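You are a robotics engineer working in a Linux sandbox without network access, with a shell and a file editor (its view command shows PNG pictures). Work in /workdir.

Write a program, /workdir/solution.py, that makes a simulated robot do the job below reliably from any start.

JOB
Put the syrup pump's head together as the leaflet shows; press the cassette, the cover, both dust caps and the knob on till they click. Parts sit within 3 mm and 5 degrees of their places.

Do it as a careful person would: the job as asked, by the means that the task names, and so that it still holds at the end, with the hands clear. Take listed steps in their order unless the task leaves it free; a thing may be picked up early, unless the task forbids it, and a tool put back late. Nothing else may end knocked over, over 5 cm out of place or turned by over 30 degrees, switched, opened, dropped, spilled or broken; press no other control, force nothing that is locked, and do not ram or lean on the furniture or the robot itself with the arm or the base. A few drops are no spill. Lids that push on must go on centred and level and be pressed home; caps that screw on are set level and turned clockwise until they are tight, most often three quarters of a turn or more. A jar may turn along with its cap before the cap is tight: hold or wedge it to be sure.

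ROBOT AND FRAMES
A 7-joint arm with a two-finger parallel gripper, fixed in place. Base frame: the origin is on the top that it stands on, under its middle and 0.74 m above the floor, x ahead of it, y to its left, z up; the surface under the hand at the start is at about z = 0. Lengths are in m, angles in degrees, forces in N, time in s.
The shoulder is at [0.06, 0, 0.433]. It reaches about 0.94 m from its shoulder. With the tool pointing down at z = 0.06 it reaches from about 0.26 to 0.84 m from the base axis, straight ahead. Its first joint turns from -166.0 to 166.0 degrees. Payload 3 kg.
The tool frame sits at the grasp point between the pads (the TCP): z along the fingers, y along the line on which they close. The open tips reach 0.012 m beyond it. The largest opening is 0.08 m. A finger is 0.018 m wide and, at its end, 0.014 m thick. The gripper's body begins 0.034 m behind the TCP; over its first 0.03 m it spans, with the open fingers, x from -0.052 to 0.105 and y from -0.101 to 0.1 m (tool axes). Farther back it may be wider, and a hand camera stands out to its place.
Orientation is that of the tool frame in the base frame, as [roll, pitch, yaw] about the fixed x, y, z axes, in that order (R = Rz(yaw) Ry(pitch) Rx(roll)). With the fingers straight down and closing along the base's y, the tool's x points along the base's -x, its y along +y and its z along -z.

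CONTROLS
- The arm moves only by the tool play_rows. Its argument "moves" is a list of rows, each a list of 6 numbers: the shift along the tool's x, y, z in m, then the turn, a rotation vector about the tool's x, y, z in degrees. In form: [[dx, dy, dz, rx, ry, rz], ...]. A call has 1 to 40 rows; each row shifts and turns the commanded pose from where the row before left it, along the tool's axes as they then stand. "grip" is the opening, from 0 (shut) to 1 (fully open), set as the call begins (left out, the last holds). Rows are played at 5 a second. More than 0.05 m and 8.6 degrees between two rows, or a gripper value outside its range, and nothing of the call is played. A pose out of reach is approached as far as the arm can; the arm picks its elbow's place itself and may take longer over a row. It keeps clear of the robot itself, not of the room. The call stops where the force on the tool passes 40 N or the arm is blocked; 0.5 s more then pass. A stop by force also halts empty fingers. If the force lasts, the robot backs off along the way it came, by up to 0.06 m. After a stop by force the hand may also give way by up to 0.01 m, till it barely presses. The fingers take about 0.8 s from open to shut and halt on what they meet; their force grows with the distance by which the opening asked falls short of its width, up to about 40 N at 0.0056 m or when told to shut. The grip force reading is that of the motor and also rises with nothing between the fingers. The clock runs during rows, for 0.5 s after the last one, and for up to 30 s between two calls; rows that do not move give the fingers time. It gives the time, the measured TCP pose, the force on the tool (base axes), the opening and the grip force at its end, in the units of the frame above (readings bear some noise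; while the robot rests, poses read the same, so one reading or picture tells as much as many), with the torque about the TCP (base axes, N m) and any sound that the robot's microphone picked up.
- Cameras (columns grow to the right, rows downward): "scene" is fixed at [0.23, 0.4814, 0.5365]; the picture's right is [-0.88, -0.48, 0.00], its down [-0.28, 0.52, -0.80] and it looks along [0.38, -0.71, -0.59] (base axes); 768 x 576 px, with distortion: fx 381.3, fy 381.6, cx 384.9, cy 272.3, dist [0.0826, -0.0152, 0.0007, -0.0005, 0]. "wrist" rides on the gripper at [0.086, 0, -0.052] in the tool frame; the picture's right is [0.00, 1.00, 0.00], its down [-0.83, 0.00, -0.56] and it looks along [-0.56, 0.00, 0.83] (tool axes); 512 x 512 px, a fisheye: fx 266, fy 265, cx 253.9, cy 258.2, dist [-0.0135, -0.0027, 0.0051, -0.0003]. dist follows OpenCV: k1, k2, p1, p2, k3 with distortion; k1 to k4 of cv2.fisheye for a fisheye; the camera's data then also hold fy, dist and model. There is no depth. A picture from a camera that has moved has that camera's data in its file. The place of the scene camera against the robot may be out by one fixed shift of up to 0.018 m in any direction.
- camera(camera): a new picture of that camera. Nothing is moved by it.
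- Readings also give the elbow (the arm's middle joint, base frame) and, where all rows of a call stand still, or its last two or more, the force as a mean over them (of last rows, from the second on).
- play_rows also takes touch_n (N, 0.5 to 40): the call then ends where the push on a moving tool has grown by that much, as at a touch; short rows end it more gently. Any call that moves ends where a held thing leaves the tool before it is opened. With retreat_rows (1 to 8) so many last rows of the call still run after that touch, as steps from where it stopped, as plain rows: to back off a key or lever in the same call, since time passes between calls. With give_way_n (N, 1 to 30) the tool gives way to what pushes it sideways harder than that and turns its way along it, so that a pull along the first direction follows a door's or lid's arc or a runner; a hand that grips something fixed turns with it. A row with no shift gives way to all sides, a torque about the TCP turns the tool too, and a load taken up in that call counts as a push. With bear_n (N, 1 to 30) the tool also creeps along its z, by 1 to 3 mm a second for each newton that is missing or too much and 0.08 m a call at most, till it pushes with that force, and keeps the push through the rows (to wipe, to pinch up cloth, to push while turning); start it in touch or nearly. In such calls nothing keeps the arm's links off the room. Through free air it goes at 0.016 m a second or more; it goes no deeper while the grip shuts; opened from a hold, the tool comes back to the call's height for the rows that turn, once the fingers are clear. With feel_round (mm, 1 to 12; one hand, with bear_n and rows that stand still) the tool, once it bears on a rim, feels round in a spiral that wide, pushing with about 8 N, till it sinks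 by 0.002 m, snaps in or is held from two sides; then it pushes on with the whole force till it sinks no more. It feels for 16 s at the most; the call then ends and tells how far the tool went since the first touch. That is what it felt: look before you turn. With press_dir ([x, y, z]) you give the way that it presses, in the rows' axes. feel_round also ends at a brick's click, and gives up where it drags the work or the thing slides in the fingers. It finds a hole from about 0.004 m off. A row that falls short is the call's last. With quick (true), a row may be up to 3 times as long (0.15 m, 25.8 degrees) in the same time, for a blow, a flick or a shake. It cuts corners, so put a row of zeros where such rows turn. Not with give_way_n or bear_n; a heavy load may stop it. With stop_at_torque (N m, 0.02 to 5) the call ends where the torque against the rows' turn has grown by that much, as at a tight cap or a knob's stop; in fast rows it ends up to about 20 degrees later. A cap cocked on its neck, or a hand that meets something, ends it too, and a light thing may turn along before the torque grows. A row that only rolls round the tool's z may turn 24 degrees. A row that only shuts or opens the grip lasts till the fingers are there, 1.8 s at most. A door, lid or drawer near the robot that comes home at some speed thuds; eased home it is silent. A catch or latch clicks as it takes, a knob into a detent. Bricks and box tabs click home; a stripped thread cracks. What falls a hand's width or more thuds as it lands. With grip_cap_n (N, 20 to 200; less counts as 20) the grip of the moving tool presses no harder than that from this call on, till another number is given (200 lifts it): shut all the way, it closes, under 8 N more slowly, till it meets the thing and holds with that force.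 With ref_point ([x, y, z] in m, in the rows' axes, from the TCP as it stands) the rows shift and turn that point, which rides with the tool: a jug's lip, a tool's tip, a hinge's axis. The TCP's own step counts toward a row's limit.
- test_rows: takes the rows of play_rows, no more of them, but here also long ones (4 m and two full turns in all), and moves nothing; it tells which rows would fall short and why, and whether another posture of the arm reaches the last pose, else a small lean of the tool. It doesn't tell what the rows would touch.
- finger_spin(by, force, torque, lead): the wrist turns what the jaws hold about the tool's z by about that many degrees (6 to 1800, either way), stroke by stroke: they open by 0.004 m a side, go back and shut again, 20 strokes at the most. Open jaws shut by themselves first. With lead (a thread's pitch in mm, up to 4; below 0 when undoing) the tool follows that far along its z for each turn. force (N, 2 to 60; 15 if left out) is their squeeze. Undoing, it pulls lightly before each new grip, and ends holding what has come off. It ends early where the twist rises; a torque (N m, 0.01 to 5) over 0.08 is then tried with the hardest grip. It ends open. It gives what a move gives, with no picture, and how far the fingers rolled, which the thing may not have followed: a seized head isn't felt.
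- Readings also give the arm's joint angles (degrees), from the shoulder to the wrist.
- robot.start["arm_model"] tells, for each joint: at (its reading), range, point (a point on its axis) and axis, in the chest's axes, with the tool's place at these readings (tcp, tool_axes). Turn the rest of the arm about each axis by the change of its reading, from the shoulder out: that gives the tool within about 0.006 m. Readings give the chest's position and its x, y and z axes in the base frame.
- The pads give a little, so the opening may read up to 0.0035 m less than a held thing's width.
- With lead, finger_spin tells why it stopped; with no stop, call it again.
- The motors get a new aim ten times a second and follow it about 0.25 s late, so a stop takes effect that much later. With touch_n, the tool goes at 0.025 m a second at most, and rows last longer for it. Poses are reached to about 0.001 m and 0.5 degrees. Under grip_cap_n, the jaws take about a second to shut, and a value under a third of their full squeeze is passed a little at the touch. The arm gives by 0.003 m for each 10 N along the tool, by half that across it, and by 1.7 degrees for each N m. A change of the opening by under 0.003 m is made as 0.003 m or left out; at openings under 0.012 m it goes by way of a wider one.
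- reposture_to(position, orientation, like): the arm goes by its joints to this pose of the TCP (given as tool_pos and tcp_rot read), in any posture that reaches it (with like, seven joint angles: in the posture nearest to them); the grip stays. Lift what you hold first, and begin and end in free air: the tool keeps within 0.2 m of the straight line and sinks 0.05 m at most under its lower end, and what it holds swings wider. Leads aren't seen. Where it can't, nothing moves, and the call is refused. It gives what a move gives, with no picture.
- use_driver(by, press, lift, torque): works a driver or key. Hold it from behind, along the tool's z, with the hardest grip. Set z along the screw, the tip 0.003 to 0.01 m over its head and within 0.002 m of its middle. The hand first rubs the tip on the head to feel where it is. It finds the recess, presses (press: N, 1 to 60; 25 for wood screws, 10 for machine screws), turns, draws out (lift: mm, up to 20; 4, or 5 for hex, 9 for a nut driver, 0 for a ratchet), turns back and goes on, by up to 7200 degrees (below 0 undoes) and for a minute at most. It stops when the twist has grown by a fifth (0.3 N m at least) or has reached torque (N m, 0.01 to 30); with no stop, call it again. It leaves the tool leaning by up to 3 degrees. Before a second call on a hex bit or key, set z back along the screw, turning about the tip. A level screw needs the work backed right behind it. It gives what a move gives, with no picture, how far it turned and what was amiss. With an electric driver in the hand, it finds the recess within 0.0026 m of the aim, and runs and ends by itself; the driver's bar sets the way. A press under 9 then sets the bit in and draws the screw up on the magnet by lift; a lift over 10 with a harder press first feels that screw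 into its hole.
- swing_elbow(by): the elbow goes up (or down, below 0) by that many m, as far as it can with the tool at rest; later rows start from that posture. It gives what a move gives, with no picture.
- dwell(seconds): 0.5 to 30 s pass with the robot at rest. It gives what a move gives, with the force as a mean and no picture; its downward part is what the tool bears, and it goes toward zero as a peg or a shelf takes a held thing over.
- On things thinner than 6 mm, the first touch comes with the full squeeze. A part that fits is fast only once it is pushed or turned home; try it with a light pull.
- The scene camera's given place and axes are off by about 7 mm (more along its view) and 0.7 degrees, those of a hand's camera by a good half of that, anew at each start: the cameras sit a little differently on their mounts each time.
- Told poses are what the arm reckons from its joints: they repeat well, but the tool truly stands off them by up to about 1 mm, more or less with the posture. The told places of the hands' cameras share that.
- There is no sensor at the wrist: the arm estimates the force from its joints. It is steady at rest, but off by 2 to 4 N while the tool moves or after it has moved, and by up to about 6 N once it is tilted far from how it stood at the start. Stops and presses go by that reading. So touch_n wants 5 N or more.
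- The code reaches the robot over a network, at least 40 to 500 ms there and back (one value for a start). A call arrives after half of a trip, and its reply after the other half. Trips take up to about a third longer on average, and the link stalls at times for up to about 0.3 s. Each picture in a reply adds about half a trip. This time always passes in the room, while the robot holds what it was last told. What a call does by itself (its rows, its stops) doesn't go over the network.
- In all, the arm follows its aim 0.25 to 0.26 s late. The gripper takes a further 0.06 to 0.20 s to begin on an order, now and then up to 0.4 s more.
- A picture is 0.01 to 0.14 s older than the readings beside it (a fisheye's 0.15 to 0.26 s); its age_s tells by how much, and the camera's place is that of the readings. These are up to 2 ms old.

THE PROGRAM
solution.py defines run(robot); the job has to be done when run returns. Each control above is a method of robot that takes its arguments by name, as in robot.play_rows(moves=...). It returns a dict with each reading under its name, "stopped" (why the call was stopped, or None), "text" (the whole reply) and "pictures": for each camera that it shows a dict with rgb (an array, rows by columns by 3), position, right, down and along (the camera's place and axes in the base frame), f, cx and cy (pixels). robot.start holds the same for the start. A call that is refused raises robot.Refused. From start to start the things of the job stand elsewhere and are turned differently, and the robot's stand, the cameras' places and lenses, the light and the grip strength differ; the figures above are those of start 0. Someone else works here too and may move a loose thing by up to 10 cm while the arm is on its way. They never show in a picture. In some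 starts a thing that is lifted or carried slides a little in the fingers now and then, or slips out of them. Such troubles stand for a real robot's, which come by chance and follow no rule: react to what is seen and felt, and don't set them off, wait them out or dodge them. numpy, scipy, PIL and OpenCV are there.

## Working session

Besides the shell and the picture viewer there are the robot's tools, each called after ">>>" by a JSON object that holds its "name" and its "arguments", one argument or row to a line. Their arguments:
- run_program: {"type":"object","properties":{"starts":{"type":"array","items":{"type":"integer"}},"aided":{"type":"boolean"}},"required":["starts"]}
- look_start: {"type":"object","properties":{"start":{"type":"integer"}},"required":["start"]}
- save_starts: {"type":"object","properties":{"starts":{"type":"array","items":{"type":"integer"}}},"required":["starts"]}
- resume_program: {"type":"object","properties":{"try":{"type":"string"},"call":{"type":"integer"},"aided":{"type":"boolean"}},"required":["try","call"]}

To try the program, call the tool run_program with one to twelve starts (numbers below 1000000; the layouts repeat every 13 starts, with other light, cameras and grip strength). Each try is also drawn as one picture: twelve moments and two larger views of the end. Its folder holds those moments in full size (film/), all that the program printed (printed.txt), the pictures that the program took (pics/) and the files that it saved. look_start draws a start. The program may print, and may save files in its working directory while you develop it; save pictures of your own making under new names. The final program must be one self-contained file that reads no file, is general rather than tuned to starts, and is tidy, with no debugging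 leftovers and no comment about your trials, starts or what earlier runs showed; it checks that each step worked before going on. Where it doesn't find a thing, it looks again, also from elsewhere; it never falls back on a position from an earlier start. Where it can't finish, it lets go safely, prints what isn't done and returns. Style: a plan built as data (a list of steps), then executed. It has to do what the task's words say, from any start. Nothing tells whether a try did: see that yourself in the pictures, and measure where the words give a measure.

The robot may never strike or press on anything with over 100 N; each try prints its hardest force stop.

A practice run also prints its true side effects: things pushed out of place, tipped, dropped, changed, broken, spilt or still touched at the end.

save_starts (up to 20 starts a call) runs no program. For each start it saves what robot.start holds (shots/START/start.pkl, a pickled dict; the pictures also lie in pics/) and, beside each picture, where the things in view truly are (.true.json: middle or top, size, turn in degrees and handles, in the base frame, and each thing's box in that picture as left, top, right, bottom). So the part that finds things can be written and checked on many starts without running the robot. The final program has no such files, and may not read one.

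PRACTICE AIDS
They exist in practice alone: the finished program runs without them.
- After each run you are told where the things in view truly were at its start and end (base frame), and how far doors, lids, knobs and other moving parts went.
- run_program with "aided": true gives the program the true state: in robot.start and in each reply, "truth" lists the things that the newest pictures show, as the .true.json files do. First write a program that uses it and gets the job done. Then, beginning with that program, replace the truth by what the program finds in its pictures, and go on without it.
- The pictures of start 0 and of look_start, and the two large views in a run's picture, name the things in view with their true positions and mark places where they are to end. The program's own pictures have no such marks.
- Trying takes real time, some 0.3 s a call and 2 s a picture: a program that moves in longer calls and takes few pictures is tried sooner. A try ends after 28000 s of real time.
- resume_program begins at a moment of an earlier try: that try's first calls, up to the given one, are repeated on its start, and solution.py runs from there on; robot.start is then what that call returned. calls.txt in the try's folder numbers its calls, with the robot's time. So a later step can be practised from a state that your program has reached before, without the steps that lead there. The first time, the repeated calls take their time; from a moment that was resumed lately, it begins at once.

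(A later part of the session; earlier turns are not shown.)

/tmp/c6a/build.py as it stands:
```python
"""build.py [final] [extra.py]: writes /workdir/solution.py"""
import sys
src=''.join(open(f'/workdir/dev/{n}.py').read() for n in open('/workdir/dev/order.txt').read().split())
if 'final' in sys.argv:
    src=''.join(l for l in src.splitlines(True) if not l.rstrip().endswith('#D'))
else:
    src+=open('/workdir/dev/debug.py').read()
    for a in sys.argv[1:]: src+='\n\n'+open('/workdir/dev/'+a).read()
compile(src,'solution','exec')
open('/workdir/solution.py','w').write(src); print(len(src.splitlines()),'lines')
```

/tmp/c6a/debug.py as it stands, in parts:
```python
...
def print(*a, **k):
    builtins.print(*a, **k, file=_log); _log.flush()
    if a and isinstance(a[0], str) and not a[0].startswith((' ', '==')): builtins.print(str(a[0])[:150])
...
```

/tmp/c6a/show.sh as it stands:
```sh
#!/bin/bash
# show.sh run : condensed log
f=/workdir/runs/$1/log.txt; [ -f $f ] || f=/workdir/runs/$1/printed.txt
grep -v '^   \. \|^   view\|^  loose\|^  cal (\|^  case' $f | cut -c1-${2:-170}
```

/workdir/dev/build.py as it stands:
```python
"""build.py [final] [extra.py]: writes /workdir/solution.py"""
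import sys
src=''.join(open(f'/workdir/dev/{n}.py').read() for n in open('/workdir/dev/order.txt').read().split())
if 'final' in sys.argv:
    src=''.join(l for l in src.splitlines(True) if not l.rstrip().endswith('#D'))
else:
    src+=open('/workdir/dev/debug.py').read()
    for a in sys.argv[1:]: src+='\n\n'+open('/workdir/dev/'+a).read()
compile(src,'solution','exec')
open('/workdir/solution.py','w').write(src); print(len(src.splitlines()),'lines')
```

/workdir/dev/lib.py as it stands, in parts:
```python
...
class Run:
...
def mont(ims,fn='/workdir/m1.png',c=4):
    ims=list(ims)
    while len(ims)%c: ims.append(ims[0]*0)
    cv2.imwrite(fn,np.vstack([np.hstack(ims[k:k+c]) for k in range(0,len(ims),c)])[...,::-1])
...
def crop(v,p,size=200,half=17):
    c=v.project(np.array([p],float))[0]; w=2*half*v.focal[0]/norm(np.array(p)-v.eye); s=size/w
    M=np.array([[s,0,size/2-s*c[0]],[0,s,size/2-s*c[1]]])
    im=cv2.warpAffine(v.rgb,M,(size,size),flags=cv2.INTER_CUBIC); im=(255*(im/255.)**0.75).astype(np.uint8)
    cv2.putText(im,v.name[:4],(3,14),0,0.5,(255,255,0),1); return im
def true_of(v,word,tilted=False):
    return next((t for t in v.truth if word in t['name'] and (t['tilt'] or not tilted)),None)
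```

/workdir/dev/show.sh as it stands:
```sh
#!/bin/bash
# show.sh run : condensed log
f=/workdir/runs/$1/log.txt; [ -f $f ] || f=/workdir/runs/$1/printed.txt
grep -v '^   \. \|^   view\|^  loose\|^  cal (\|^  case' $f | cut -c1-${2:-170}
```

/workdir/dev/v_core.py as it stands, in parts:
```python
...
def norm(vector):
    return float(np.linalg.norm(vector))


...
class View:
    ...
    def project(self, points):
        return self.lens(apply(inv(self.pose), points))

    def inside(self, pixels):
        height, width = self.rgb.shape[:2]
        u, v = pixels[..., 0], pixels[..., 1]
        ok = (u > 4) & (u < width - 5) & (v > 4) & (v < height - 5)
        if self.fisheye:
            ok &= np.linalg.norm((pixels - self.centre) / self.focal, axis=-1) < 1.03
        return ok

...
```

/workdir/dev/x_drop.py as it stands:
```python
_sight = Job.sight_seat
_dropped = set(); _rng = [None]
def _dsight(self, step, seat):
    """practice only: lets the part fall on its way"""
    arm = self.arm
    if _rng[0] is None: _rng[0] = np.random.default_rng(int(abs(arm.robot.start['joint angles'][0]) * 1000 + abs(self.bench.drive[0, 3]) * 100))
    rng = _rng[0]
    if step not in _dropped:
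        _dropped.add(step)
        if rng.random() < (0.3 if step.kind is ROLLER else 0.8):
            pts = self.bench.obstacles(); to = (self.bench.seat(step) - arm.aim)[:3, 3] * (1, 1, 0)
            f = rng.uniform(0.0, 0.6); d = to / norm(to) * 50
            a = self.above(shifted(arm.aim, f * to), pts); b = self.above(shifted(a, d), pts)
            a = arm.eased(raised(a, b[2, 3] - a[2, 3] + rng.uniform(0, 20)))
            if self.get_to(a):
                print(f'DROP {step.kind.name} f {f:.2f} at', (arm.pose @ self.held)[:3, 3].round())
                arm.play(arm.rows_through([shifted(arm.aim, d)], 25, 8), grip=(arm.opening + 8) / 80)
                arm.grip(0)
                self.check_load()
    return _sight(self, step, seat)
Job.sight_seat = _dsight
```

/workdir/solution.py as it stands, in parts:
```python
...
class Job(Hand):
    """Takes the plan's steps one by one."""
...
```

```bash
cd /workdir/dev; ./show.sh 029_start116 | head -40; ls ../runs/029_start116 | head -50; cat > t.py <<'E'
from lib import *
R=Run('/workdir/runs/029_start116')
ims=[]
for i in range(len(R)):
    v=R[i]; t=true_of(v,'rotor',True)
    if t and v.fisheye:
        p=np.array(t['centre'])*1000
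        if v.inside(v.project(p[None]))[0]: ims.append(crop(v,p,250,55)); last=t
print(len(ims),last)
mont(ims[:12],c=4)
E
python3 t.py
```

```text
== finding the parts
  drive (475.16 -138.67 72.14 yaw 179.41 tilt 0.40) 1.0
  way 1 to (400.88 -67.90 182.30 yaw 179.41 tilt 0.00)
  swung [ -11.    2.   -0.  165.   -0.   13. -191.] 
  way 1 to (485.62 -93.77 182.30 yaw 89.41 tilt 0.00)
  swung [ -12.   12.   -0.  149.   -0.   19. -102.] 
  way 1 to (376.09 -47.64 162.30 yaw 89.41 tilt 0.00)
  swung [ -9.   4.  -0. 169.  -0.   6. -98.] 
  way 1 to (459.75 -178.51 182.30 yaw -0.59 tilt 0.00)
  swung [-24.  12.  -0. 149.  -0.  19. -23.] 
  way 1 to (375.01 -152.64 182.30 yaw -90.59 tilt 0.00)
  swung [-26.   2.  -0. 165.  -0.  13.  65.] 
  way 1 to (484.54 -198.77 162.30 yaw -90.59 tilt 0.00)
  swung [-25.  19.  -0. 143.  -0.  19.  66.] 
  cal [ 0.65  1.13  0.71 -0.41  0.31 -0.06  0.98 -3.19  0.3 ] [-0.1  -0.43  0.  ] 0.21313558374526204
  way 1 to (256.00 -138.00 160.00 yaw -90.00 tilt 18.00)
  swung [-35.  -1.   0. 172.  -0.  27.  55.] 
  way 1 to (456.00 -68.00 160.00 yaw -90.00 tilt 0.00)
  swung [-10.  13.  -0. 155.  -0.  13.  80.] 
== rotor onto the shaft
  way 2 to (557.07 -124.33 93.00 yaw 179.86 tilt 0.00)
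  swung [ -14.   28.   -0.  133.   -0.   19. -194.] 
  swung [ -14.   34.   -0.  131.   -0.   15. -194.] 
  grasp (-0.00 0.00 28.00 yaw -0.00 tilt 0.00)
  way 1 to (626.91 -124.60 61.87 yaw 179.54 tilt 0.00)
  swung [ -12.   44.   -0.  115.   -0.   21. -192.] 
  part (626.91 -124.60 9.87 yaw 179.54 tilt 0.00) -> (626.84 -124.55 9.93 yaw 179.55 tilt 0.00) [-0.2   0.03] [0.81, 0.87, 0.89]
  way 1 to (564.76 -128.99 163.24 yaw 179.55 tilt 0.00)
  swung [ -14.   24.   -0.  132.   -0.   24. -194.] 
DROP rotor f 0.41 at [ 565. -129.  136.]
rotor onto the shaft: the rotor slipped out of the fingers
== rotor onto the shaft
  way 1 to (444.15 -132.05 202.30 yaw 179.80 tilt 0.00)
  swung [ -19.    5.   -0.  155.   -0.   20. -199.] 
  way 1 to (656.00 -138.00 160.00 yaw -90.00 tilt 0.00)
  swung [-13.  35.  -0. 113.  -0.  33.  77.] 
  way 1 to (256.00 -138.00 160.00 yaw -90.00 tilt 18.00)
  swung [-35.  -1.   0. 172.  -0.  27.  55.] 
  way 1 to (456.00 -68.00 160.00 yaw -90.00 tilt 0.00)
  swung [-10.  13.  -0. 155.  -0.  13.  80.] 
calls.txt
film
film.png
log.txt
pics
printed.txt
solution.py
v000_findingthe.pkl
v001_findingthe.pkl
v002_findingthe.pkl
v003_findingthe.pkl
v004_findingthe.pkl
v005_findingthe.pkl
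v006_findingthe.pkl
v007_findingthe.pkl
v008_findingthe.pkl
v009_findingthe.pkl
v010_findingthe.pkl
v011_findingthe.pkl
v012_findingthe.pkl
v013_rotoronto.pkl
v014_rotoronto.pkl
v015_rotoronto.pkl
v016_rotoronto.pkl
v017_rotoronto.pkl
v018_rotoronto.pkl
v019_rotoronto.pkl
v020_rotoronto.pkl
v021_rotoronto.pkl
v022_rotoronto.pkl
v023_rotoronto.pkl
v024_rotoronto.pkl
v025_rotoronto.pkl
v026_rotoronto.pkl
v027_rotoronto.pkl
v028_rotoronto.pkl
v029_rotoronto.pkl
v030_rotoronto.pkl
v031_rotoronto.pkl
v032_rotoronto.pkl
v033_rotoronto.pkl
v034_rotoronto.pkl
v035_rotoronto.pkl
v036_rotoronto.pkl
v037_rotoronto.pkl
v038_rotoronto.pkl
v039_rotoronto.pkl
v040_rotoronto.pkl
v041_rotoronto.pkl
v042_rotoronto.pkl
49 {'name': 'pump rotor', 'centre': [0.709, -0.158, 0.036], 'size': [0.056, 0.056, 0.034], 'yaw': 121.0, 'tilt': 22, 'foot_top_z': [0.006, 0.066]}
```

View /workdir/m1.png

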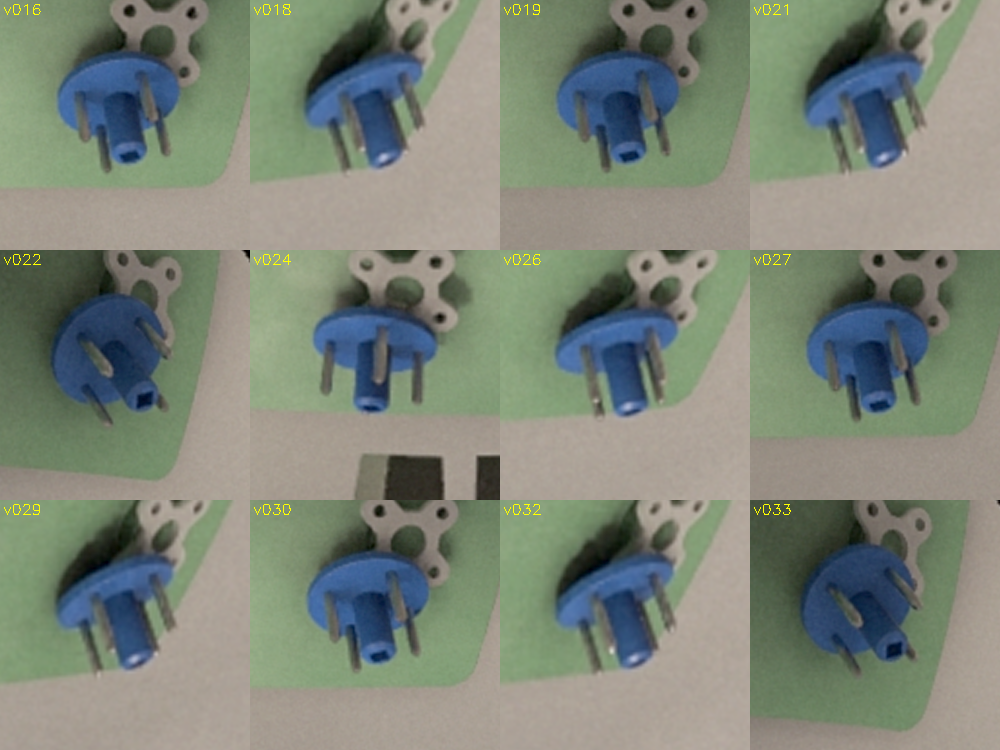

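```bash
cd /workdir/dev; python3 build.py final
```

```text
1695 lines
```

>>> {"name": "run_program", "arguments": {
  "starts": [117]
}}

```text
start 117: the program ran to its end; ended at 778 s after 406 calls; force stops 0; side effects: none; picture: runs/030_start117/film.png
truly, at the start (base frame, m): pump drive middle [0.457, -0.07, 0.063], turned 179.0 degrees; pump rotor middle [0.632, -0.075, 0.027], turned 179.0 degrees; pump roller middle [0.73, 0.033, 0.019], turned 89.0 degrees; pump roller middle [0.675, 0.035, 0.019], turned 89.0 degrees; pump roller middle [0.62, 0.036, 0.019], turned 89.0 degrees; pump roller middle [0.565, 0.037, 0.019], turned 89.0 degrees; star plate middle [0.727, -0.077, 0.021], turned 179.0 degrees; tube cassette middle [0.252, -0.068, 0.035], turned 179.0 degrees; clear pump cover middle [0.195, 0.071, 0.023], turned 89.0 degrees; red dust cap middle [0.285, 0.069, 0.019], turned 89.0 degrees; yellow dust cap middle [0.34, 0.067, 0.019], turned 89.0 degrees; speed knob middle [0.42, 0.065, 0.019], turned 89.0 degrees; green parts board middle [0.458, -0.01, 0.01], turned 179.0 degrees
truly, at the end (base frame, m): pump drive middle [0.457, -0.07, 0.063], turned 179.0 degrees; pump rotor middle [0.479, -0.083, 0.091], turned 179.0 degrees; pump roller middle [0.465, -0.097, 0.088], turned 86.0 degrees; pump roller middle [0.466, -0.069, 0.088], turned -137.0 degrees; pump roller middle [0.494, -0.07, 0.088], turned -133.0 degrees; star plate middle [0.48, -0.083, 0.099], turned 179.0 degrees; tube cassette middle [0.479, -0.075, 0.097], turned 178.0 degrees; clear pump cover middle [0.479, -0.083, 0.117], turned 58.0 degrees; red dust cap middle [0.511, -0.033, 0.119], turned 89.0 degrees; yellow dust cap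 middle [0.449, -0.031, 0.119], turned 88.0 degrees; speed knob middle [0.388, -0.033, 0.081], turned 164.0 degrees; green parts board middle [0.459, -0.01, 0.01], turned 179.0 degrees; dosing pump leaflet middle [0.228, -0.306, 0.133], turned -178.0 degrees
first roller onto its pin: the roller is not where it was
```

```bash
cd /workdir/dev; mkdir -p old/c8a; cp v_*.py old/c8a/; cp ../solution.py old/c8a/final.py
cat >> x_drop.py <<'E'
_look = Job.look_at_part; _unseen = [0]
class _Quit(Exception): pass
def _dlook(self, step):
    try: return _look(self, step)
    except Setback as e:
        if 'is to be seen' in str(e):
            _unseen[0] += 1
            if _unseen[0] > 1: raise _Quit(str(e))
        raise
Job.look_at_part = _dlook
_run = run
def run(robot):
    try: _run(robot)
    except _Quit as e: print('QUIT', e); print('QUIT ' + str(e))
E
sed -i 's/f = rng.uniform(0.0, 0.6)/f = rng.uniform(0.0, 0.7)/' x_drop.py
python3 build.py x_drop.py
```

```text
1801 lines
```

>>> {"name": "run_program", "arguments": {
  "starts": [118,119,120,121,122,123,124,125],
  "aided": true
}}

```text
start 118: the program ran to its end; ended at 793 s after 403 calls; force stops 0; side effects: none; picture: runs/031_start118/film.png
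truly, at the start (base frame, m): pump drive middle [0.468, -0.077, 0.063], turned -180.0 degrees; pump rotor middle [0.643, -0.076, 0.027], turned -180.0 degrees; pump roller middle [0.737, 0.035, 0.019], turned 90.0 degrees; pump roller middle [0.682, 0.034, 0.019], turned 90.0 degrees; pump roller middle [0.627, 0.034, 0.019], turned 90.0 degrees; pump roller middle [0.572, 0.034, 0.019], turned 90.0 degrees; star plate middle [0.738, -0.075, 0.021], turned -180.0 degrees; tube cassette middle [0.263, -0.08, 0.035], turned -180.0 degrees; clear pump cover middle [0.202, 0.056, 0.023], turned 90.0 degrees; red dust cap middle [0.292, 0.057, 0.019], turned 90.0 degrees; yellow dust cap middle [0.347, 0.057, 0.019], turned 90.0 degrees; speed knob middle [0.427, 0.058, 0.019], turned 90.0 degrees; green parts board middle [0.467, -0.017, 0.01], turned -180.0 degrees
truly, at the end (base frame, m): pump drive middle [0.468, -0.077, 0.063], turned -180.0 degrees; pump rotor middle [0.49, -0.089, 0.091], turned -179.0 degrees; pump roller middle [0.505, -0.074, 0.088], turned -42.0 degrees; pump roller middle [0.505, -0.103, 0.088], turned 45.0 degrees; pump roller middle [0.476, -0.075, 0.088], turned 144.0 degrees; star plate middle [0.491, -0.089, 0.099], turned -178.0 degrees; tube cassette middle [0.335, -0.079, 0.07], turned -153.0 degrees; clear pump cover middle [0.202, 0.056, 0.023], turned 90.0 degrees; red dust cap middle [0.292, 0.057, 0.019], turned 90.0 degrees; yellow dust cap middle [0.347, 0.057, 0.019], turned 90.0 degrees; speed knob middle [0.427, 0.058, 0.019], turned 90.0 degrees; green parts board middle [0.467, -0.017, 0.01], turned -180.0 degrees
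DROP rotor f 0.23 at
rotor onto the shaft: the rotor slipped out of the fingers
DROP roller f 0.27 at
third roller onto its pin: the roller slipped out of the fingers
fourth roller onto its pin: the roller is not where it was
fourth roller onto its pin: the roller is not where it was
fourth roller onto its pin: the roller is not where it was
fourth roller onto its pin: the roller is not where it was
fourth roller onto its pin: the roller is not where it was
DROP star plate f 0.13 at
star plate over the pins: the star plate slipped out of the fingers
DROP cassette f 0.32 at
cassette onto the posts: the cassette slipped out of the fingers
cassette onto the posts: no cassette is to be seen
QUIT
QUIT no cassette is to be seen

start 119: the program ran to its end; ended at 799 s after 346 calls; force stops 0; side effects: none; picture: runs/031_start119/film.png
truly, at the start (base frame, m): pump drive middle [0.477, -0.115, 0.063], turned -179.0 degrees; pump rotor middle [0.651, -0.113, 0.027], turned -179.0 degrees; pump roller middle [0.745, -0.001, 0.019], turned 91.0 degrees; pump roller middle [0.69, -0.002, 0.019], turned 91.0 degrees; pump roller middle [0.635, -0.003, 0.019], turned 91.0 degrees; pump roller middle [0.58, -0.004, 0.019], turned 91.0 degrees; star plate middle [0.746, -0.111, 0.021], turned -179.0 degrees; tube cassette middle [0.272, -0.12, 0.035], turned -179.0 degrees; clear pump cover middle [0.21, 0.016, 0.023], turned 91.0 degrees; red dust cap middle [0.3, 0.018, 0.019], turned 91.0 degrees; yellow dust cap middle [0.355, 0.018, 0.019], turned 91.0 degrees; speed knob middle [0.435, 0.019, 0.019], turned 91.0 degrees; green parts board middle [0.476, -0.055, 0.01], turned -179.0 degrees; dosing pump leaflet middle [0.198, -0.336, 0.133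], turned 177.0 degrees
truly, at the end (base frame, m): pump drive middle [0.477, -0.115, 0.063], turned -179.0 degrees; pump rotor middle [0.499, -0.127, 0.091], turned -179.0 degrees; pump roller middle [0.513, -0.141, 0.088], turned 93.0 degrees; pump roller middle [0.485, -0.142, 0.088], turned 91.0 degrees; pump roller middle [0.485, -0.113, 0.088], turned 90.0 degrees; pump roller middle [0.513, -0.113, 0.088], turned -133.0 degrees; star plate middle [0.609, -0.118, 0.012], turned -176.0 degrees; tube cassette middle [0.272, -0.12, 0.035], turned -179.0 degrees; clear pump cover middle [0.21, 0.016, 0.023], turned 91.0 degrees; red dust cap middle [0.3, 0.018, 0.019], turned 91.0 degrees; yellow dust cap middle [0.355, 0.018, 0.019], turned 91.0 degrees; speed knob middle [0.435, 0.019, 0.019], turned 91.0 degrees; green parts board middle [0.476, -0.055, 0.01], turned -179.0 degrees; button plate middle [0.605, -0.115, -0.278], turned -180.0 degrees; blue parts board middle [0.455, -0.185, -0.286], turned -180.0 degrees
rotor onto the shaft: the rotor is not where it was
DROP roller f 0.16 at
third roller onto its pin: the roller slipped out of the fingers
DROP roller f 0.25 at
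fourth roller onto its pin: the roller slipped out of the fingers
DROP star plate f 0.51 at
star plate over the pins: the star plate slipped out of the fingers
star plate over the pins: the fingers missed the star plate
star plate over the pins: the fingers missed the star plate
star plate over the pins: the fingers missed the star plate
star plate over the pins: the fingers missed the star plate
star plate over the pins: the fingers missed the star plate
star plate over the pins: the fingers missed the star plate
star plate over the pins: the fingers missed the star plate
Stopped: gave up after 8 tries. Not done: star plate over the pins; cassette onto the posts; cover onto the cassette; red cap onto the red port; yello

start 120: the program ran to its end; ended at 636 s after 280 calls; force stops 0; side effects: none; picture: runs/031_start120/film.png
truly, at the start (base frame, m): pump drive middle [0.461, -0.075, 0.063], turned 180.0 degrees; pump rotor middle [0.636, -0.076, 0.027], turned 180.0 degrees; pump roller middle [0.732, 0.033, 0.019], turned 90.0 degrees; pump roller middle [0.677, 0.034, 0.019], turned 90.0 degrees; pump roller middle [0.622, 0.034, 0.019], turned 90.0 degrees; pump roller middle [0.567, 0.035, 0.019], turned 90.0 degrees; star plate middle [0.731, -0.077, 0.021], turned 180.0 degrees; tube cassette middle [0.256, -0.075, 0.035], turned 180.0 degrees; clear pump cover middle [0.197, 0.062, 0.023], turned 90.0 degrees; red dust cap middle [0.287, 0.062, 0.019], turned 90.0 degrees; yellow dust cap middle [0.342, 0.061, 0.019], turned 90.0 degrees; speed knob middle [0.422, 0.061, 0.019], turned 90.0 degrees; green parts board middle [0.461, -0.015, 0.01], turned 180.0 degrees; dosing pump leaflet middle [0.137, -0.323, 0.133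], turned -175.0 degrees; three line pump unit middle [0.43, -0.545, 0.03], turned 0.0 degrees
truly, at the end (base frame, m): pump drive middle [0.461, -0.075, 0.063], turned 180.0 degrees; pump rotor middle [0.483, -0.087, 0.091], turned 180.0 degrees; pump roller middle [0.469, -0.073, 0.088], turned 93.0 degrees; pump roller middle [0.498, -0.073, 0.088], turned -106.0 degrees; pump roller middle [0.498, -0.101, 0.088], turned 45.0 degrees; pump roller middle [0.469, -0.101, 0.088], turned 45.0 degrees; star plate middle [0.606, -0.083, 0.012], turned 179.0 degrees; tube cassette middle [0.256, -0.075, 0.035], turned 180.0 degrees; clear pump cover middle [0.197, 0.062, 0.023], turned 90.0 degrees; red dust cap middle [0.287, 0.062, 0.019], turned 90.0 degrees; yellow dust cap middle [0.342, 0.061, 0.019], turned 90.0 degrees; speed knob middle [0.422, 0.061, 0.019], turned 90.0 degrees; green parts board middle [0.461, -0.015, 0.01], turned 180.0 degrees; blue parts board middle [0.455, -0.135, -0.286], turned -180.0 degrees
DROP star plate f 0.40 at
star plate over the pins: the star plate slipped out of the fingers
star plate over the pins: the fingers missed the star plate
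star plate over the pins: the fingers missed the star plate
star plate over the pins: the fingers missed the star plate
star plate over the pins: the fingers missed the star plate
star plate over the pins: the fingers missed the star plate
star plate over the pins: the fingers missed the star plate
star plate over the pins: the fingers missed the star plate
Stopped: gave up after 8 tries. Not done: star plate over the pins; cassette onto the posts; cover onto the cassette; red cap onto the red port; yello

start 121: the program ran to its end; ended at 656 s after 351 calls; force stops 0; side effects: none; picture: runs/031_start121/film.png
truly, at the start (base frame, m): pump drive middle [0.46, -0.116, 0.063], turned -178.0 degrees; pump rotor middle [0.635, -0.111, 0.027], turned -178.0 degrees; pump roller middle [0.726, 0.002, 0.019], turned 92.0 degrees; pump roller middle [0.672, 0.0, 0.019], turned 92.0 degrees; pump roller middle [0.617, -0.001, 0.019], turned 92.0 degrees; pump roller middle [0.562, -0.003, 0.019], turned 92.0 degrees; star plate middle [0.73, -0.108, 0.021], turned -178.0 degrees; tube cassette middle [0.255, -0.124, 0.035], turned -178.0 degrees; clear pump cover middle [0.191, 0.011, 0.023], turned 92.0 degrees; red dust cap middle [0.281, 0.014, 0.019], turned 92.0 degrees; yellow dust cap middle [0.336, 0.016, 0.019], turned 92.0 degrees; speed knob middle [0.416, 0.018, 0.019], turned 92.0 degrees; green parts board middle [0.458, -0.056, 0.01], turned -178.0 degrees
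truly, at the end (base frame, m): pump drive middle [0.46, -0.116, 0.063], turned -178.0 degrees; pump rotor middle [0.482, -0.127, 0.091], turned -85.0 degrees; pump roller middle [0.47, -0.143, 0.088], turned 93.0 degrees; pump roller middle [0.467, -0.115, 0.088], turned 48.0 degrees; pump roller middle [0.496, -0.112, 0.088], turned 139.0 degrees; pump roller middle [0.498, -0.14, 0.088], turned 141.0 degrees; star plate middle [0.638, -0.116, 0.012], turned -172.0 degrees; tube cassette middle [0.255, -0.124, 0.035], turned -178.0 degrees; clear pump cover middle [0.191, 0.011, 0.023], turned 92.0 degrees; red dust cap middle [0.281, 0.014, 0.019], turned 92.0 degrees; yellow dust cap middle [0.336, 0.016, 0.019], turned 92.0 degrees; speed knob middle [0.416, 0.018, 0.019], turned 92.0 degrees; green parts board middle [0.458, -0.056, 0.01], turned -178.0 degrees; button plate middle [0.555, -0.115, -0.278], turned 180.0 degrees; negroni flask middle [0.82, -0.12, -0.286], turned 180.0 degrees; blue parts board middle [0.405, -0.185, -0.286], turned 180.0 degrees
DROP rotor f 0.61 at
rotor onto the shaft: the rotor slipped out of the fingers
rotor onto the shaft: the rotor is not on its seat
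DROP roller f 0.43 at
first roller onto its pin: the roller slipped out of the fingers
DROP star plate f 0.27 at
star plate over the pins: the star plate slipped out of the fingers
star plate over the pins: the fingers missed the star plate
star plate over the pins: the fingers missed the star plate
star plate over the pins: the fingers missed the star plate
star plate over the pins: the fingers missed the star plate
star plate over the pins: the fingers missed the star plate
star plate over the pins: the fingers missed the star plate
star plate over the pins: the fingers missed the star plate
Stopped: gave up after 8 tries. Not done: star plate over the pins; cassette onto the posts; cover onto the cassette; red cap onto the red port; yello

start 122: the program ran to its end; ended at 820 s after 345 calls; force stops 0; side effects: none; picture: runs/031_start122/film.png
truly, at the start (base frame, m): pump drive middle [0.499, -0.112, 0.063], turned 179.0 degrees; pump rotor middle [0.674, -0.115, 0.027], turned 179.0 degrees; pump roller middle [0.771, -0.007, 0.019], turned 89.0 degrees; pump roller middle [0.716, -0.006, 0.019], turned 89.0 degrees; pump roller middle [0.661, -0.005, 0.019], turned 89.0 degrees; pump roller middle [0.606, -0.004, 0.019], turned 89.0 degrees; star plate middle [0.769, -0.117, 0.021], turned 179.0 degrees; tube cassette middle [0.294, -0.111, 0.035], turned 179.0 degrees; clear pump cover middle [0.236, 0.027, 0.023], turned 89.0 degrees; red dust cap middle [0.326, 0.026, 0.019], turned 89.0 degrees; yellow dust cap middle [0.381, 0.025, 0.019], turned 89.0 degrees; speed knob middle [0.461, 0.023, 0.019], turned 89.0 degrees; green parts board middle [0.5, -0.052, 0.01], turned 179.0 degrees; dosing pump leaflet middle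 [0.122, -0.341, 0.133], turned -175.0 degrees
truly, at the end (base frame, m): pump drive middle [0.499, -0.112, 0.063], turned 179.0 degrees; pump rotor middle [0.521, -0.125, 0.091], turned 179.0 degrees; pump roller middle [0.536, -0.111, 0.088], turned 85.0 degrees; pump roller middle [0.507, -0.111, 0.088], turned 47.0 degrees; pump roller middle [0.535, -0.139, 0.088], turned 44.0 degrees; pump roller middle [0.507, -0.139, 0.088], turned 44.0 degrees; star plate middle [0.65, -0.122, 0.012], turned -3.0 degrees; tube cassette middle [0.294, -0.111, 0.035], turned 179.0 degrees; clear pump cover middle [0.236, 0.027, 0.023], turned 89.0 degrees; red dust cap middle [0.326, 0.026, 0.019], turned 89.0 degrees; yellow dust cap middle [0.381, 0.025, 0.019], turned 89.0 degrees; speed knob middle [0.461, 0.023, 0.019], turned 89.0 degrees; green parts board middle [0.5, -0.052, 0.01], turned 179.0 degrees
DROP rotor f 0.19 at
rotor onto the shaft: the rotor slipped out of the fingers
rotor onto the shaft: the rotor is not where it was
DROP roller f 0.05 at
first roller onto its pin: the roller slipped out of the fingers
third roller onto its pin: the roller slipped out of the fingers
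DROP star plate f 0.60 at
star plate over the pins: the star plate slipped out of the fingers
star plate over the pins: the fingers missed the star plate
star plate over the pins: the fingers missed the star plate
star plate over the pins: the fingers missed the star plate
star plate over the pins: the fingers missed the star plate
star plate over the pins: the fingers missed the star plate
star plate over the pins: the fingers missed the star plate
star plate over the pins: the fingers missed the star plate
Stopped: gave up after 8 tries. Not done: star plate over the pins; cassette onto the posts; cover onto the cassette; red cap onto the red port; yello

start 123: the program ran to its end; ended at 970 s after 444 calls; force stops 0; side effects: none; picture: runs/031_start123/film.png
truly, at the start (base frame, m): pump drive middle [0.3, -0.414, 0.063], turned 135.0 degrees; pump rotor middle [0.424, -0.537, 0.027], turned 135.0 degrees; pump roller middle [0.569, -0.527, 0.019], turned 45.0 degrees; pump roller middle [0.53, -0.488, 0.019], turned 45.0 degrees; pump roller middle [0.491, -0.449, 0.019], turned 45.0 degrees; pump roller middle [0.452, -0.41, 0.019], turned 45.0 degrees; star plate middle [0.491, -0.605, 0.021], turned 135.0 degrees; tube cassette middle [0.154, -0.27, 0.035], turned 135.0 degrees; clear pump cover middle [0.209, -0.131, 0.023], turned 45.0 degrees; red dust cap middle [0.272, -0.195, 0.019], turned 45.0 degrees; yellow dust cap middle [0.311, -0.233, 0.019], turned 45.0 degrees; speed knob middle [0.368, -0.29, 0.019], turned 45.0 degrees; green parts board middle [0.343, -0.371, 0.01], turned 135.0 degrees
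truly, at the end (base frame, m): pump drive middle [0.3, -0.414, 0.063], turned 135.0 degrees; pump rotor middle [0.308, -0.438, 0.091], turned 136.0 degrees; pump roller middle [0.307, -0.419, 0.088], turned -16.0 degrees; pump roller middle [0.288, -0.439, 0.088], turned 44.0 degrees; pump roller middle [0.308, -0.458, 0.088], turned 105.0 degrees; pump roller middle [0.327, -0.438, 0.088], turned 30.0 degrees; star plate middle [0.308, -0.439, 0.099], turned -44.0 degrees; tube cassette middle [0.19, -0.348, 0.076], turned 139.0 degrees; clear pump cover middle [0.209, -0.131, 0.023], turned 45.0 degrees; red dust cap middle [0.272, -0.195, 0.019], turned 45.0 degrees; yellow dust cap middle [0.311, -0.233, 0.019], turned 45.0 degrees; speed knob middle [0.368, -0.29, 0.019], turned 45.0 degrees; green parts board middle [0.343, -0.371, 0.01], turned 135.0 degrees
DROP rotor f 0.08 at
rotor onto the shaft: the rotor slipped out of the fingers
DROP roller f 0.31 at
first roller onto its pin: the roller slipped out of the fingers
DROP roller f 0.20 at
second roller onto its pin: the roller slipped out of the fingers
DROP roller f 0.22 at
third roller onto its pin: the roller slipped out of the fingers
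DROP roller f 0.18 at
fourth roller onto its pin: the roller slipped out of the fingers
DROP star plate f 0.64 at
star plate over the pins: the star plate slipped out of the fingers
star plate over the pins: the fingers missed the star plate
star plate over the pins: the fingers missed the star plate
star plate over the pins: the fingers missed the star plate
star plate over the pins: the star plate is not where it was
DROP cassette f 0.53 at
cassette onto the posts: the cassette slipped out of the fingers
cassette onto the posts: no cassette is to be seen
QUIT
QUIT no cassette is to be seen

start 124: the program ran to its end; ended at 616 s after 317 calls; force stops 0; side effects: none; picture: runs/031_start124/film.png
truly, at the start (base frame, m): pump drive middle [0.497, -0.113, 0.063], turned 179.0 degrees; pump rotor middle [0.672, -0.115, 0.027], turned 179.0 degrees; pump roller middle [0.768, -0.006, 0.019], turned 89.0 degrees; pump roller middle [0.713, -0.006, 0.019], turned 89.0 degrees; pump roller middle [0.658, -0.005, 0.019], turned 89.0 degrees; pump roller middle [0.603, -0.004, 0.019], turned 89.0 degrees; star plate middle [0.767, -0.116, 0.021], turned 179.0 degrees; tube cassette middle [0.292, -0.112, 0.035], turned 179.0 degrees; clear pump cover middle [0.233, 0.026, 0.023], turned 89.0 degrees; red dust cap middle [0.323, 0.024, 0.019], turned 89.0 degrees; yellow dust cap middle [0.378, 0.024, 0.019], turned 89.0 degrees; speed knob middle [0.458, 0.023, 0.019], turned 89.0 degrees
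truly, at the end (base frame, m): pump drive middle [0.497, -0.114, 0.063], turned 178.0 degrees; pump rotor middle [0.519, -0.127, 0.091], turned 179.0 degrees; pump roller middle [0.533, -0.113, 0.088], turned 132.0 degrees; pump roller middle [0.505, -0.113, 0.088], turned 77.0 degrees; pump roller middle [0.533, -0.142, 0.088], turned 43.0 degrees; pump roller middle [0.505, -0.141, 0.088], turned 73.0 degrees; star plate middle [0.654, -0.118, 0.012], turned 160.0 degrees; tube cassette middle [0.292, -0.112, 0.035], turned 179.0 degrees; clear pump cover middle [0.233, 0.026, 0.023], turned 89.0 degrees; red dust cap middle [0.323, 0.024, 0.019], turned 89.0 degrees; yellow dust cap middle [0.378, 0.024, 0.019], turned 89.0 degrees; speed knob middle [0.458, 0.023, 0.019], turned 89.0 degrees; green parts board middle [0.497, -0.053, 0.01], turned 179.0 degrees
DROP roller f 0.04 at
fourth roller onto its pin: the roller slipped out of the fingers
DROP star plate f 0.44 at
star plate over the pins: the star plate slipped out of the fingers
star plate over the pins: the fingers missed the star plate
star plate over the pins: the fingers missed the star plate
star plate over the pins: the fingers missed the star plate
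star plate over the pins: the fingers missed the star plate
star plate over the pins: the fingers missed the star plate
star plate over the pins: the fingers missed the star plate
star plate over the pins: the fingers missed the star plate
Stopped: gave up after 8 tries. Not done: star plate over the pins; cassette onto the posts; cover onto the cassette; red cap onto the red port; yello

start 125: the program ran to its end; ended at 621 s after 314 calls; force stops 0; side effects: none; picture: runs/031_start125/film.png
truly, at the start (base frame, m): pump drive middle [0.469, -0.069, 0.063], turned 179.0 degrees; pump rotor middle [0.644, -0.072, 0.027], turned 179.0 degrees; pump roller middle [0.742, 0.035, 0.019], turned 89.0 degrees; pump roller middle [0.687, 0.037, 0.019], turned 89.0 degrees; pump roller middle [0.632, 0.038, 0.019], turned 89.0 degrees; pump roller middle [0.577, 0.039, 0.019], turned 89.0 degrees; star plate middle [0.739, -0.075, 0.021], turned 179.0 degrees; tube cassette middle [0.264, -0.066, 0.035], turned 179.0 degrees; clear pump cover middle [0.207, 0.072, 0.023], turned 89.0 degrees; red dust cap middle [0.297, 0.07, 0.019], turned 89.0 degrees; yellow dust cap middle [0.352, 0.069, 0.019], turned 89.0 degrees; speed knob middle [0.432, 0.067, 0.019], turned 89.0 degrees; green parts board middle [0.471, -0.009, 0.01], turned 179.0 degrees
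truly, at the end (base frame, m): pump drive middle [0.469, -0.069, 0.063], turned 179.0 degrees; pump rotor middle [0.491, -0.081, 0.091], turned 178.0 degrees; pump roller middle [0.477, -0.095, 0.088], turned 86.0 degrees; pump roller middle [0.506, -0.068, 0.088], turned -16.0 degrees; pump roller middle [0.478, -0.067, 0.088], turned 45.0 degrees; pump roller middle [0.505, -0.096, 0.088], turned 134.0 degrees; star plate middle [0.492, -0.081, 0.099], turned 178.0 degrees; tube cassette middle [0.34, -0.097, 0.075], turned -177.0 degrees; clear pump cover middle [0.207, 0.072, 0.023], turned 89.0 degrees; red dust cap middle [0.297, 0.07, 0.019], turned 89.0 degrees; yellow dust cap middle [0.352, 0.069, 0.019], turned 89.0 degrees; speed knob middle [0.432, 0.067, 0.019], turned 89.0 degrees; green parts board middle [0.471, -0.009, 0.01], turned 179.0 degrees
DROP rotor f 0.12 at
rotor onto the shaft: the rotor slipped out of the fingers
DROP roller f 0.15 at
second roller onto its pin: the roller slipped out of the fingers
DROP cassette f 0.43 at
cassette onto the posts: the cassette slipped out of the fingers
cassette onto the posts: no cassette is to be seen
QUIT
QUIT no cassette is to be seen
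```

```bash
cd /workdir/dev; grep -n -A32 'DROP star' ../runs/031_start120/log.txt | cut -c1-190 | grep -v 'way\|swung' | head -50; grep -A14 'missed the star' ../runs/031_start123/log.txt | grep 'part (\|grasp\|missed' | cut -c1-170
```

```text
310:DROP star plate f 0.40 at [632. -80. 102.]
311-   . t375.9 p[581.8 -81.8 112.5] e[ 0.3  0.4 -0.4] r[-0.  -0.   0.1] F[ 2.4 -1.7  0.3] o41.3 J[-11, 32, 2, 129, -4, 19, -186]
312-   . t378.3 p[581.9 -81.8 112.5] e[ 0.4  0.4 -0.4] r[-0.  -0.   0.1] F[ 2.5 -1.7  0.3] o0.0 J[-11, 32, 2, 129, -4, 19, -186]
313-star plate over the pins: the star plate slipped out of the fingers
314-== star plate over the pins
315-   . t380.4 p[581.8 -81.8 112.4] e[ 0.3  0.4 -0.5] r[-0.  -0.   0.1] F[ 2.5 -1.5  0.3] o6.0 J[-11, 32, 2, 129, -4, 19, -186]
316-   . t382.6 p[582.2 -81.9 142.5] e[ 0.4 -0.1  0.1] r[0. 0. 0.] F[ 2.5 -0.2  0.4] o6.0 J[-12, 28, 3, 130, -4, 22, -186]
318-   . t384.2 p[511.9 -81.4 140.7] e[0. 0. 0.] r[0. 0. 0.] F[ 2.6 -0.9  1.5] o6.0 J[-13, 21, 2, 144, -3, 15, -188]
320-   view 55
321-  loose [('knob', 421, 61, 10, 1.88), ('star plate', 605, -81, 10, 1.76), ('red cap', 286, 62, 10, 1.69), ('cover', 197, 62, 10, 1.69), ('cassette', 256, -83, 10, 1.66), ('yellow cap', 3
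323-   . t397.2 p[535.  -80.2 141.6] e[0. 0. 0.] r[0. 0. 0.] F[ 1.4 -1.2  1.2] o6.0 J[-12, 23, 2, 139, -4, 17, -187]
325-   view 56
326-   . t401.4 p[535.3 -80.9 141.8] e[ 0.3 -0.7  0.2] r[-0.  -0.1  0. ] F[ 0.9 -2.6  0.4] o46.0 J[-12, 23, 2, 139, -3, 17, -187]
327-  grasp (-0.00 -0.00 11.50 yaw 0.00 tilt 15.00)
329-   . t403.4 p[611.3 -81.2  45. ] e[0. 0. 0.] r[0. 0. 0.] F[ 2.6 -0.5  0.9] o46.0 J[-8, 48, 0, 107, -4, 40, -184]
331-   view 57
332-  part (605.37 -81.41 10.06 yaw 179.52 tilt 0.00) -> (605.37 -81.46 9.89 yaw 179.54 tilt 0.00) [ 0.05 -0.06] [1.0, 0.98, 0.98]
333-   . t407.9 p[605.7 -81.4  24.3] e[ 0.3  0.1 -0.6] r[-0. -0. -0.] F[ 0.5 -1.2  2.5] o46.0 J[-9, 51, 1, 107, -4, 38, -184]
334-   . t410.2 p[605.9 -81.5  25.1] e[ 0.5 -0.   0.2] r[ 0.2 -0.1 -0.1] F[ 1.4 -0.5  3.4] o27.6 J[-9, 50, 1, 107, -4, 38, -184]
335-star plate over the pins: the fingers missed the star plate
336-== star plate over the pins
337-   . t412.2 p[605.8 -81.6  24.6] e[ 0.4 -0.1 -0.3] r[ 0.2 -0.1 -0.1] F[ 0.5 -0.9  0.9] o34.7 J[-9, 50, 1, 107, -4, 37, -184]
338-   . t414.3 p[606.4 -81.7  54. ] e[ 0.6 -0.1 -0.6] r[-0. -0.  0.] F[ 1.  -1.8  1.3] o34.7 J[-9, 46, 1, 109, -4, 40, -184]
340-   . t421.8 p[666.7 -86.1 159.9] e[0. 0. 0.] r[0. 0. 0.] F[ 1.3 -0.7  0.7] o34.7 J[-6, 35, -2, 113, 2, 32, 81]
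342-   view 58
star plate over the pins: the fingers missed the star plate
  grasp (-0.00 0.00 11.50 yaw -0.00 tilt 15.00)
star plate over the pins: the fingers missed the star plate
  grasp (0.00 0.00 11.50 yaw 0.00 tilt 15.00)
star plate over the pins: the fingers missed the star plate
  grasp (0.00 -0.00 11.50 yaw -0.00 tilt 15.00)
```

```bash
cd /workdir/dev; cat > t.py <<'E'
from lib import *
ims=[]
for run in ('031_start118','031_start123','031_start125'):
    R=Run('/workdir/runs/'+run); n=0
    for i in range(len(R)):
        v=R[i]; t=true_of(v,'cassette',True)
        if t and v.fisheye and n<4:
            p=np.array(t['centre'])*1000
            if norm(v.project(p[None])[0]-256)<190: ims.append(crop(v,p,300,100)); last=t; n+=1
    print(run,last)
    while len(ims)%4: ims.append(ims[0]*0)
mont(ims[:12],c=4)
E
python3 t.py
```

```text
031_start118 {'name': 'tube cassette', 'centre': [0.335, -0.079, 0.07], 'size': [0.128, 0.104, 0.05], 'yaw': -153.0, 'tilt': 49, 'foot_top_z': [-0.004, 0.145]}
031_start123 {'name': 'tube cassette', 'centre': [0.19, -0.348, 0.076], 'size': [0.128, 0.104, 0.05], 'yaw': 139.0, 'tilt': 53, 'foot_top_z': [0.01, 0.143]}
031_start125 {'name': 'tube cassette', 'centre': [0.34, -0.097, 0.075], 'size': [0.128, 0.104, 0.05], 'yaw': -177.0, 'tilt': 50, 'foot_top_z': [0.008, 0.142]}
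```

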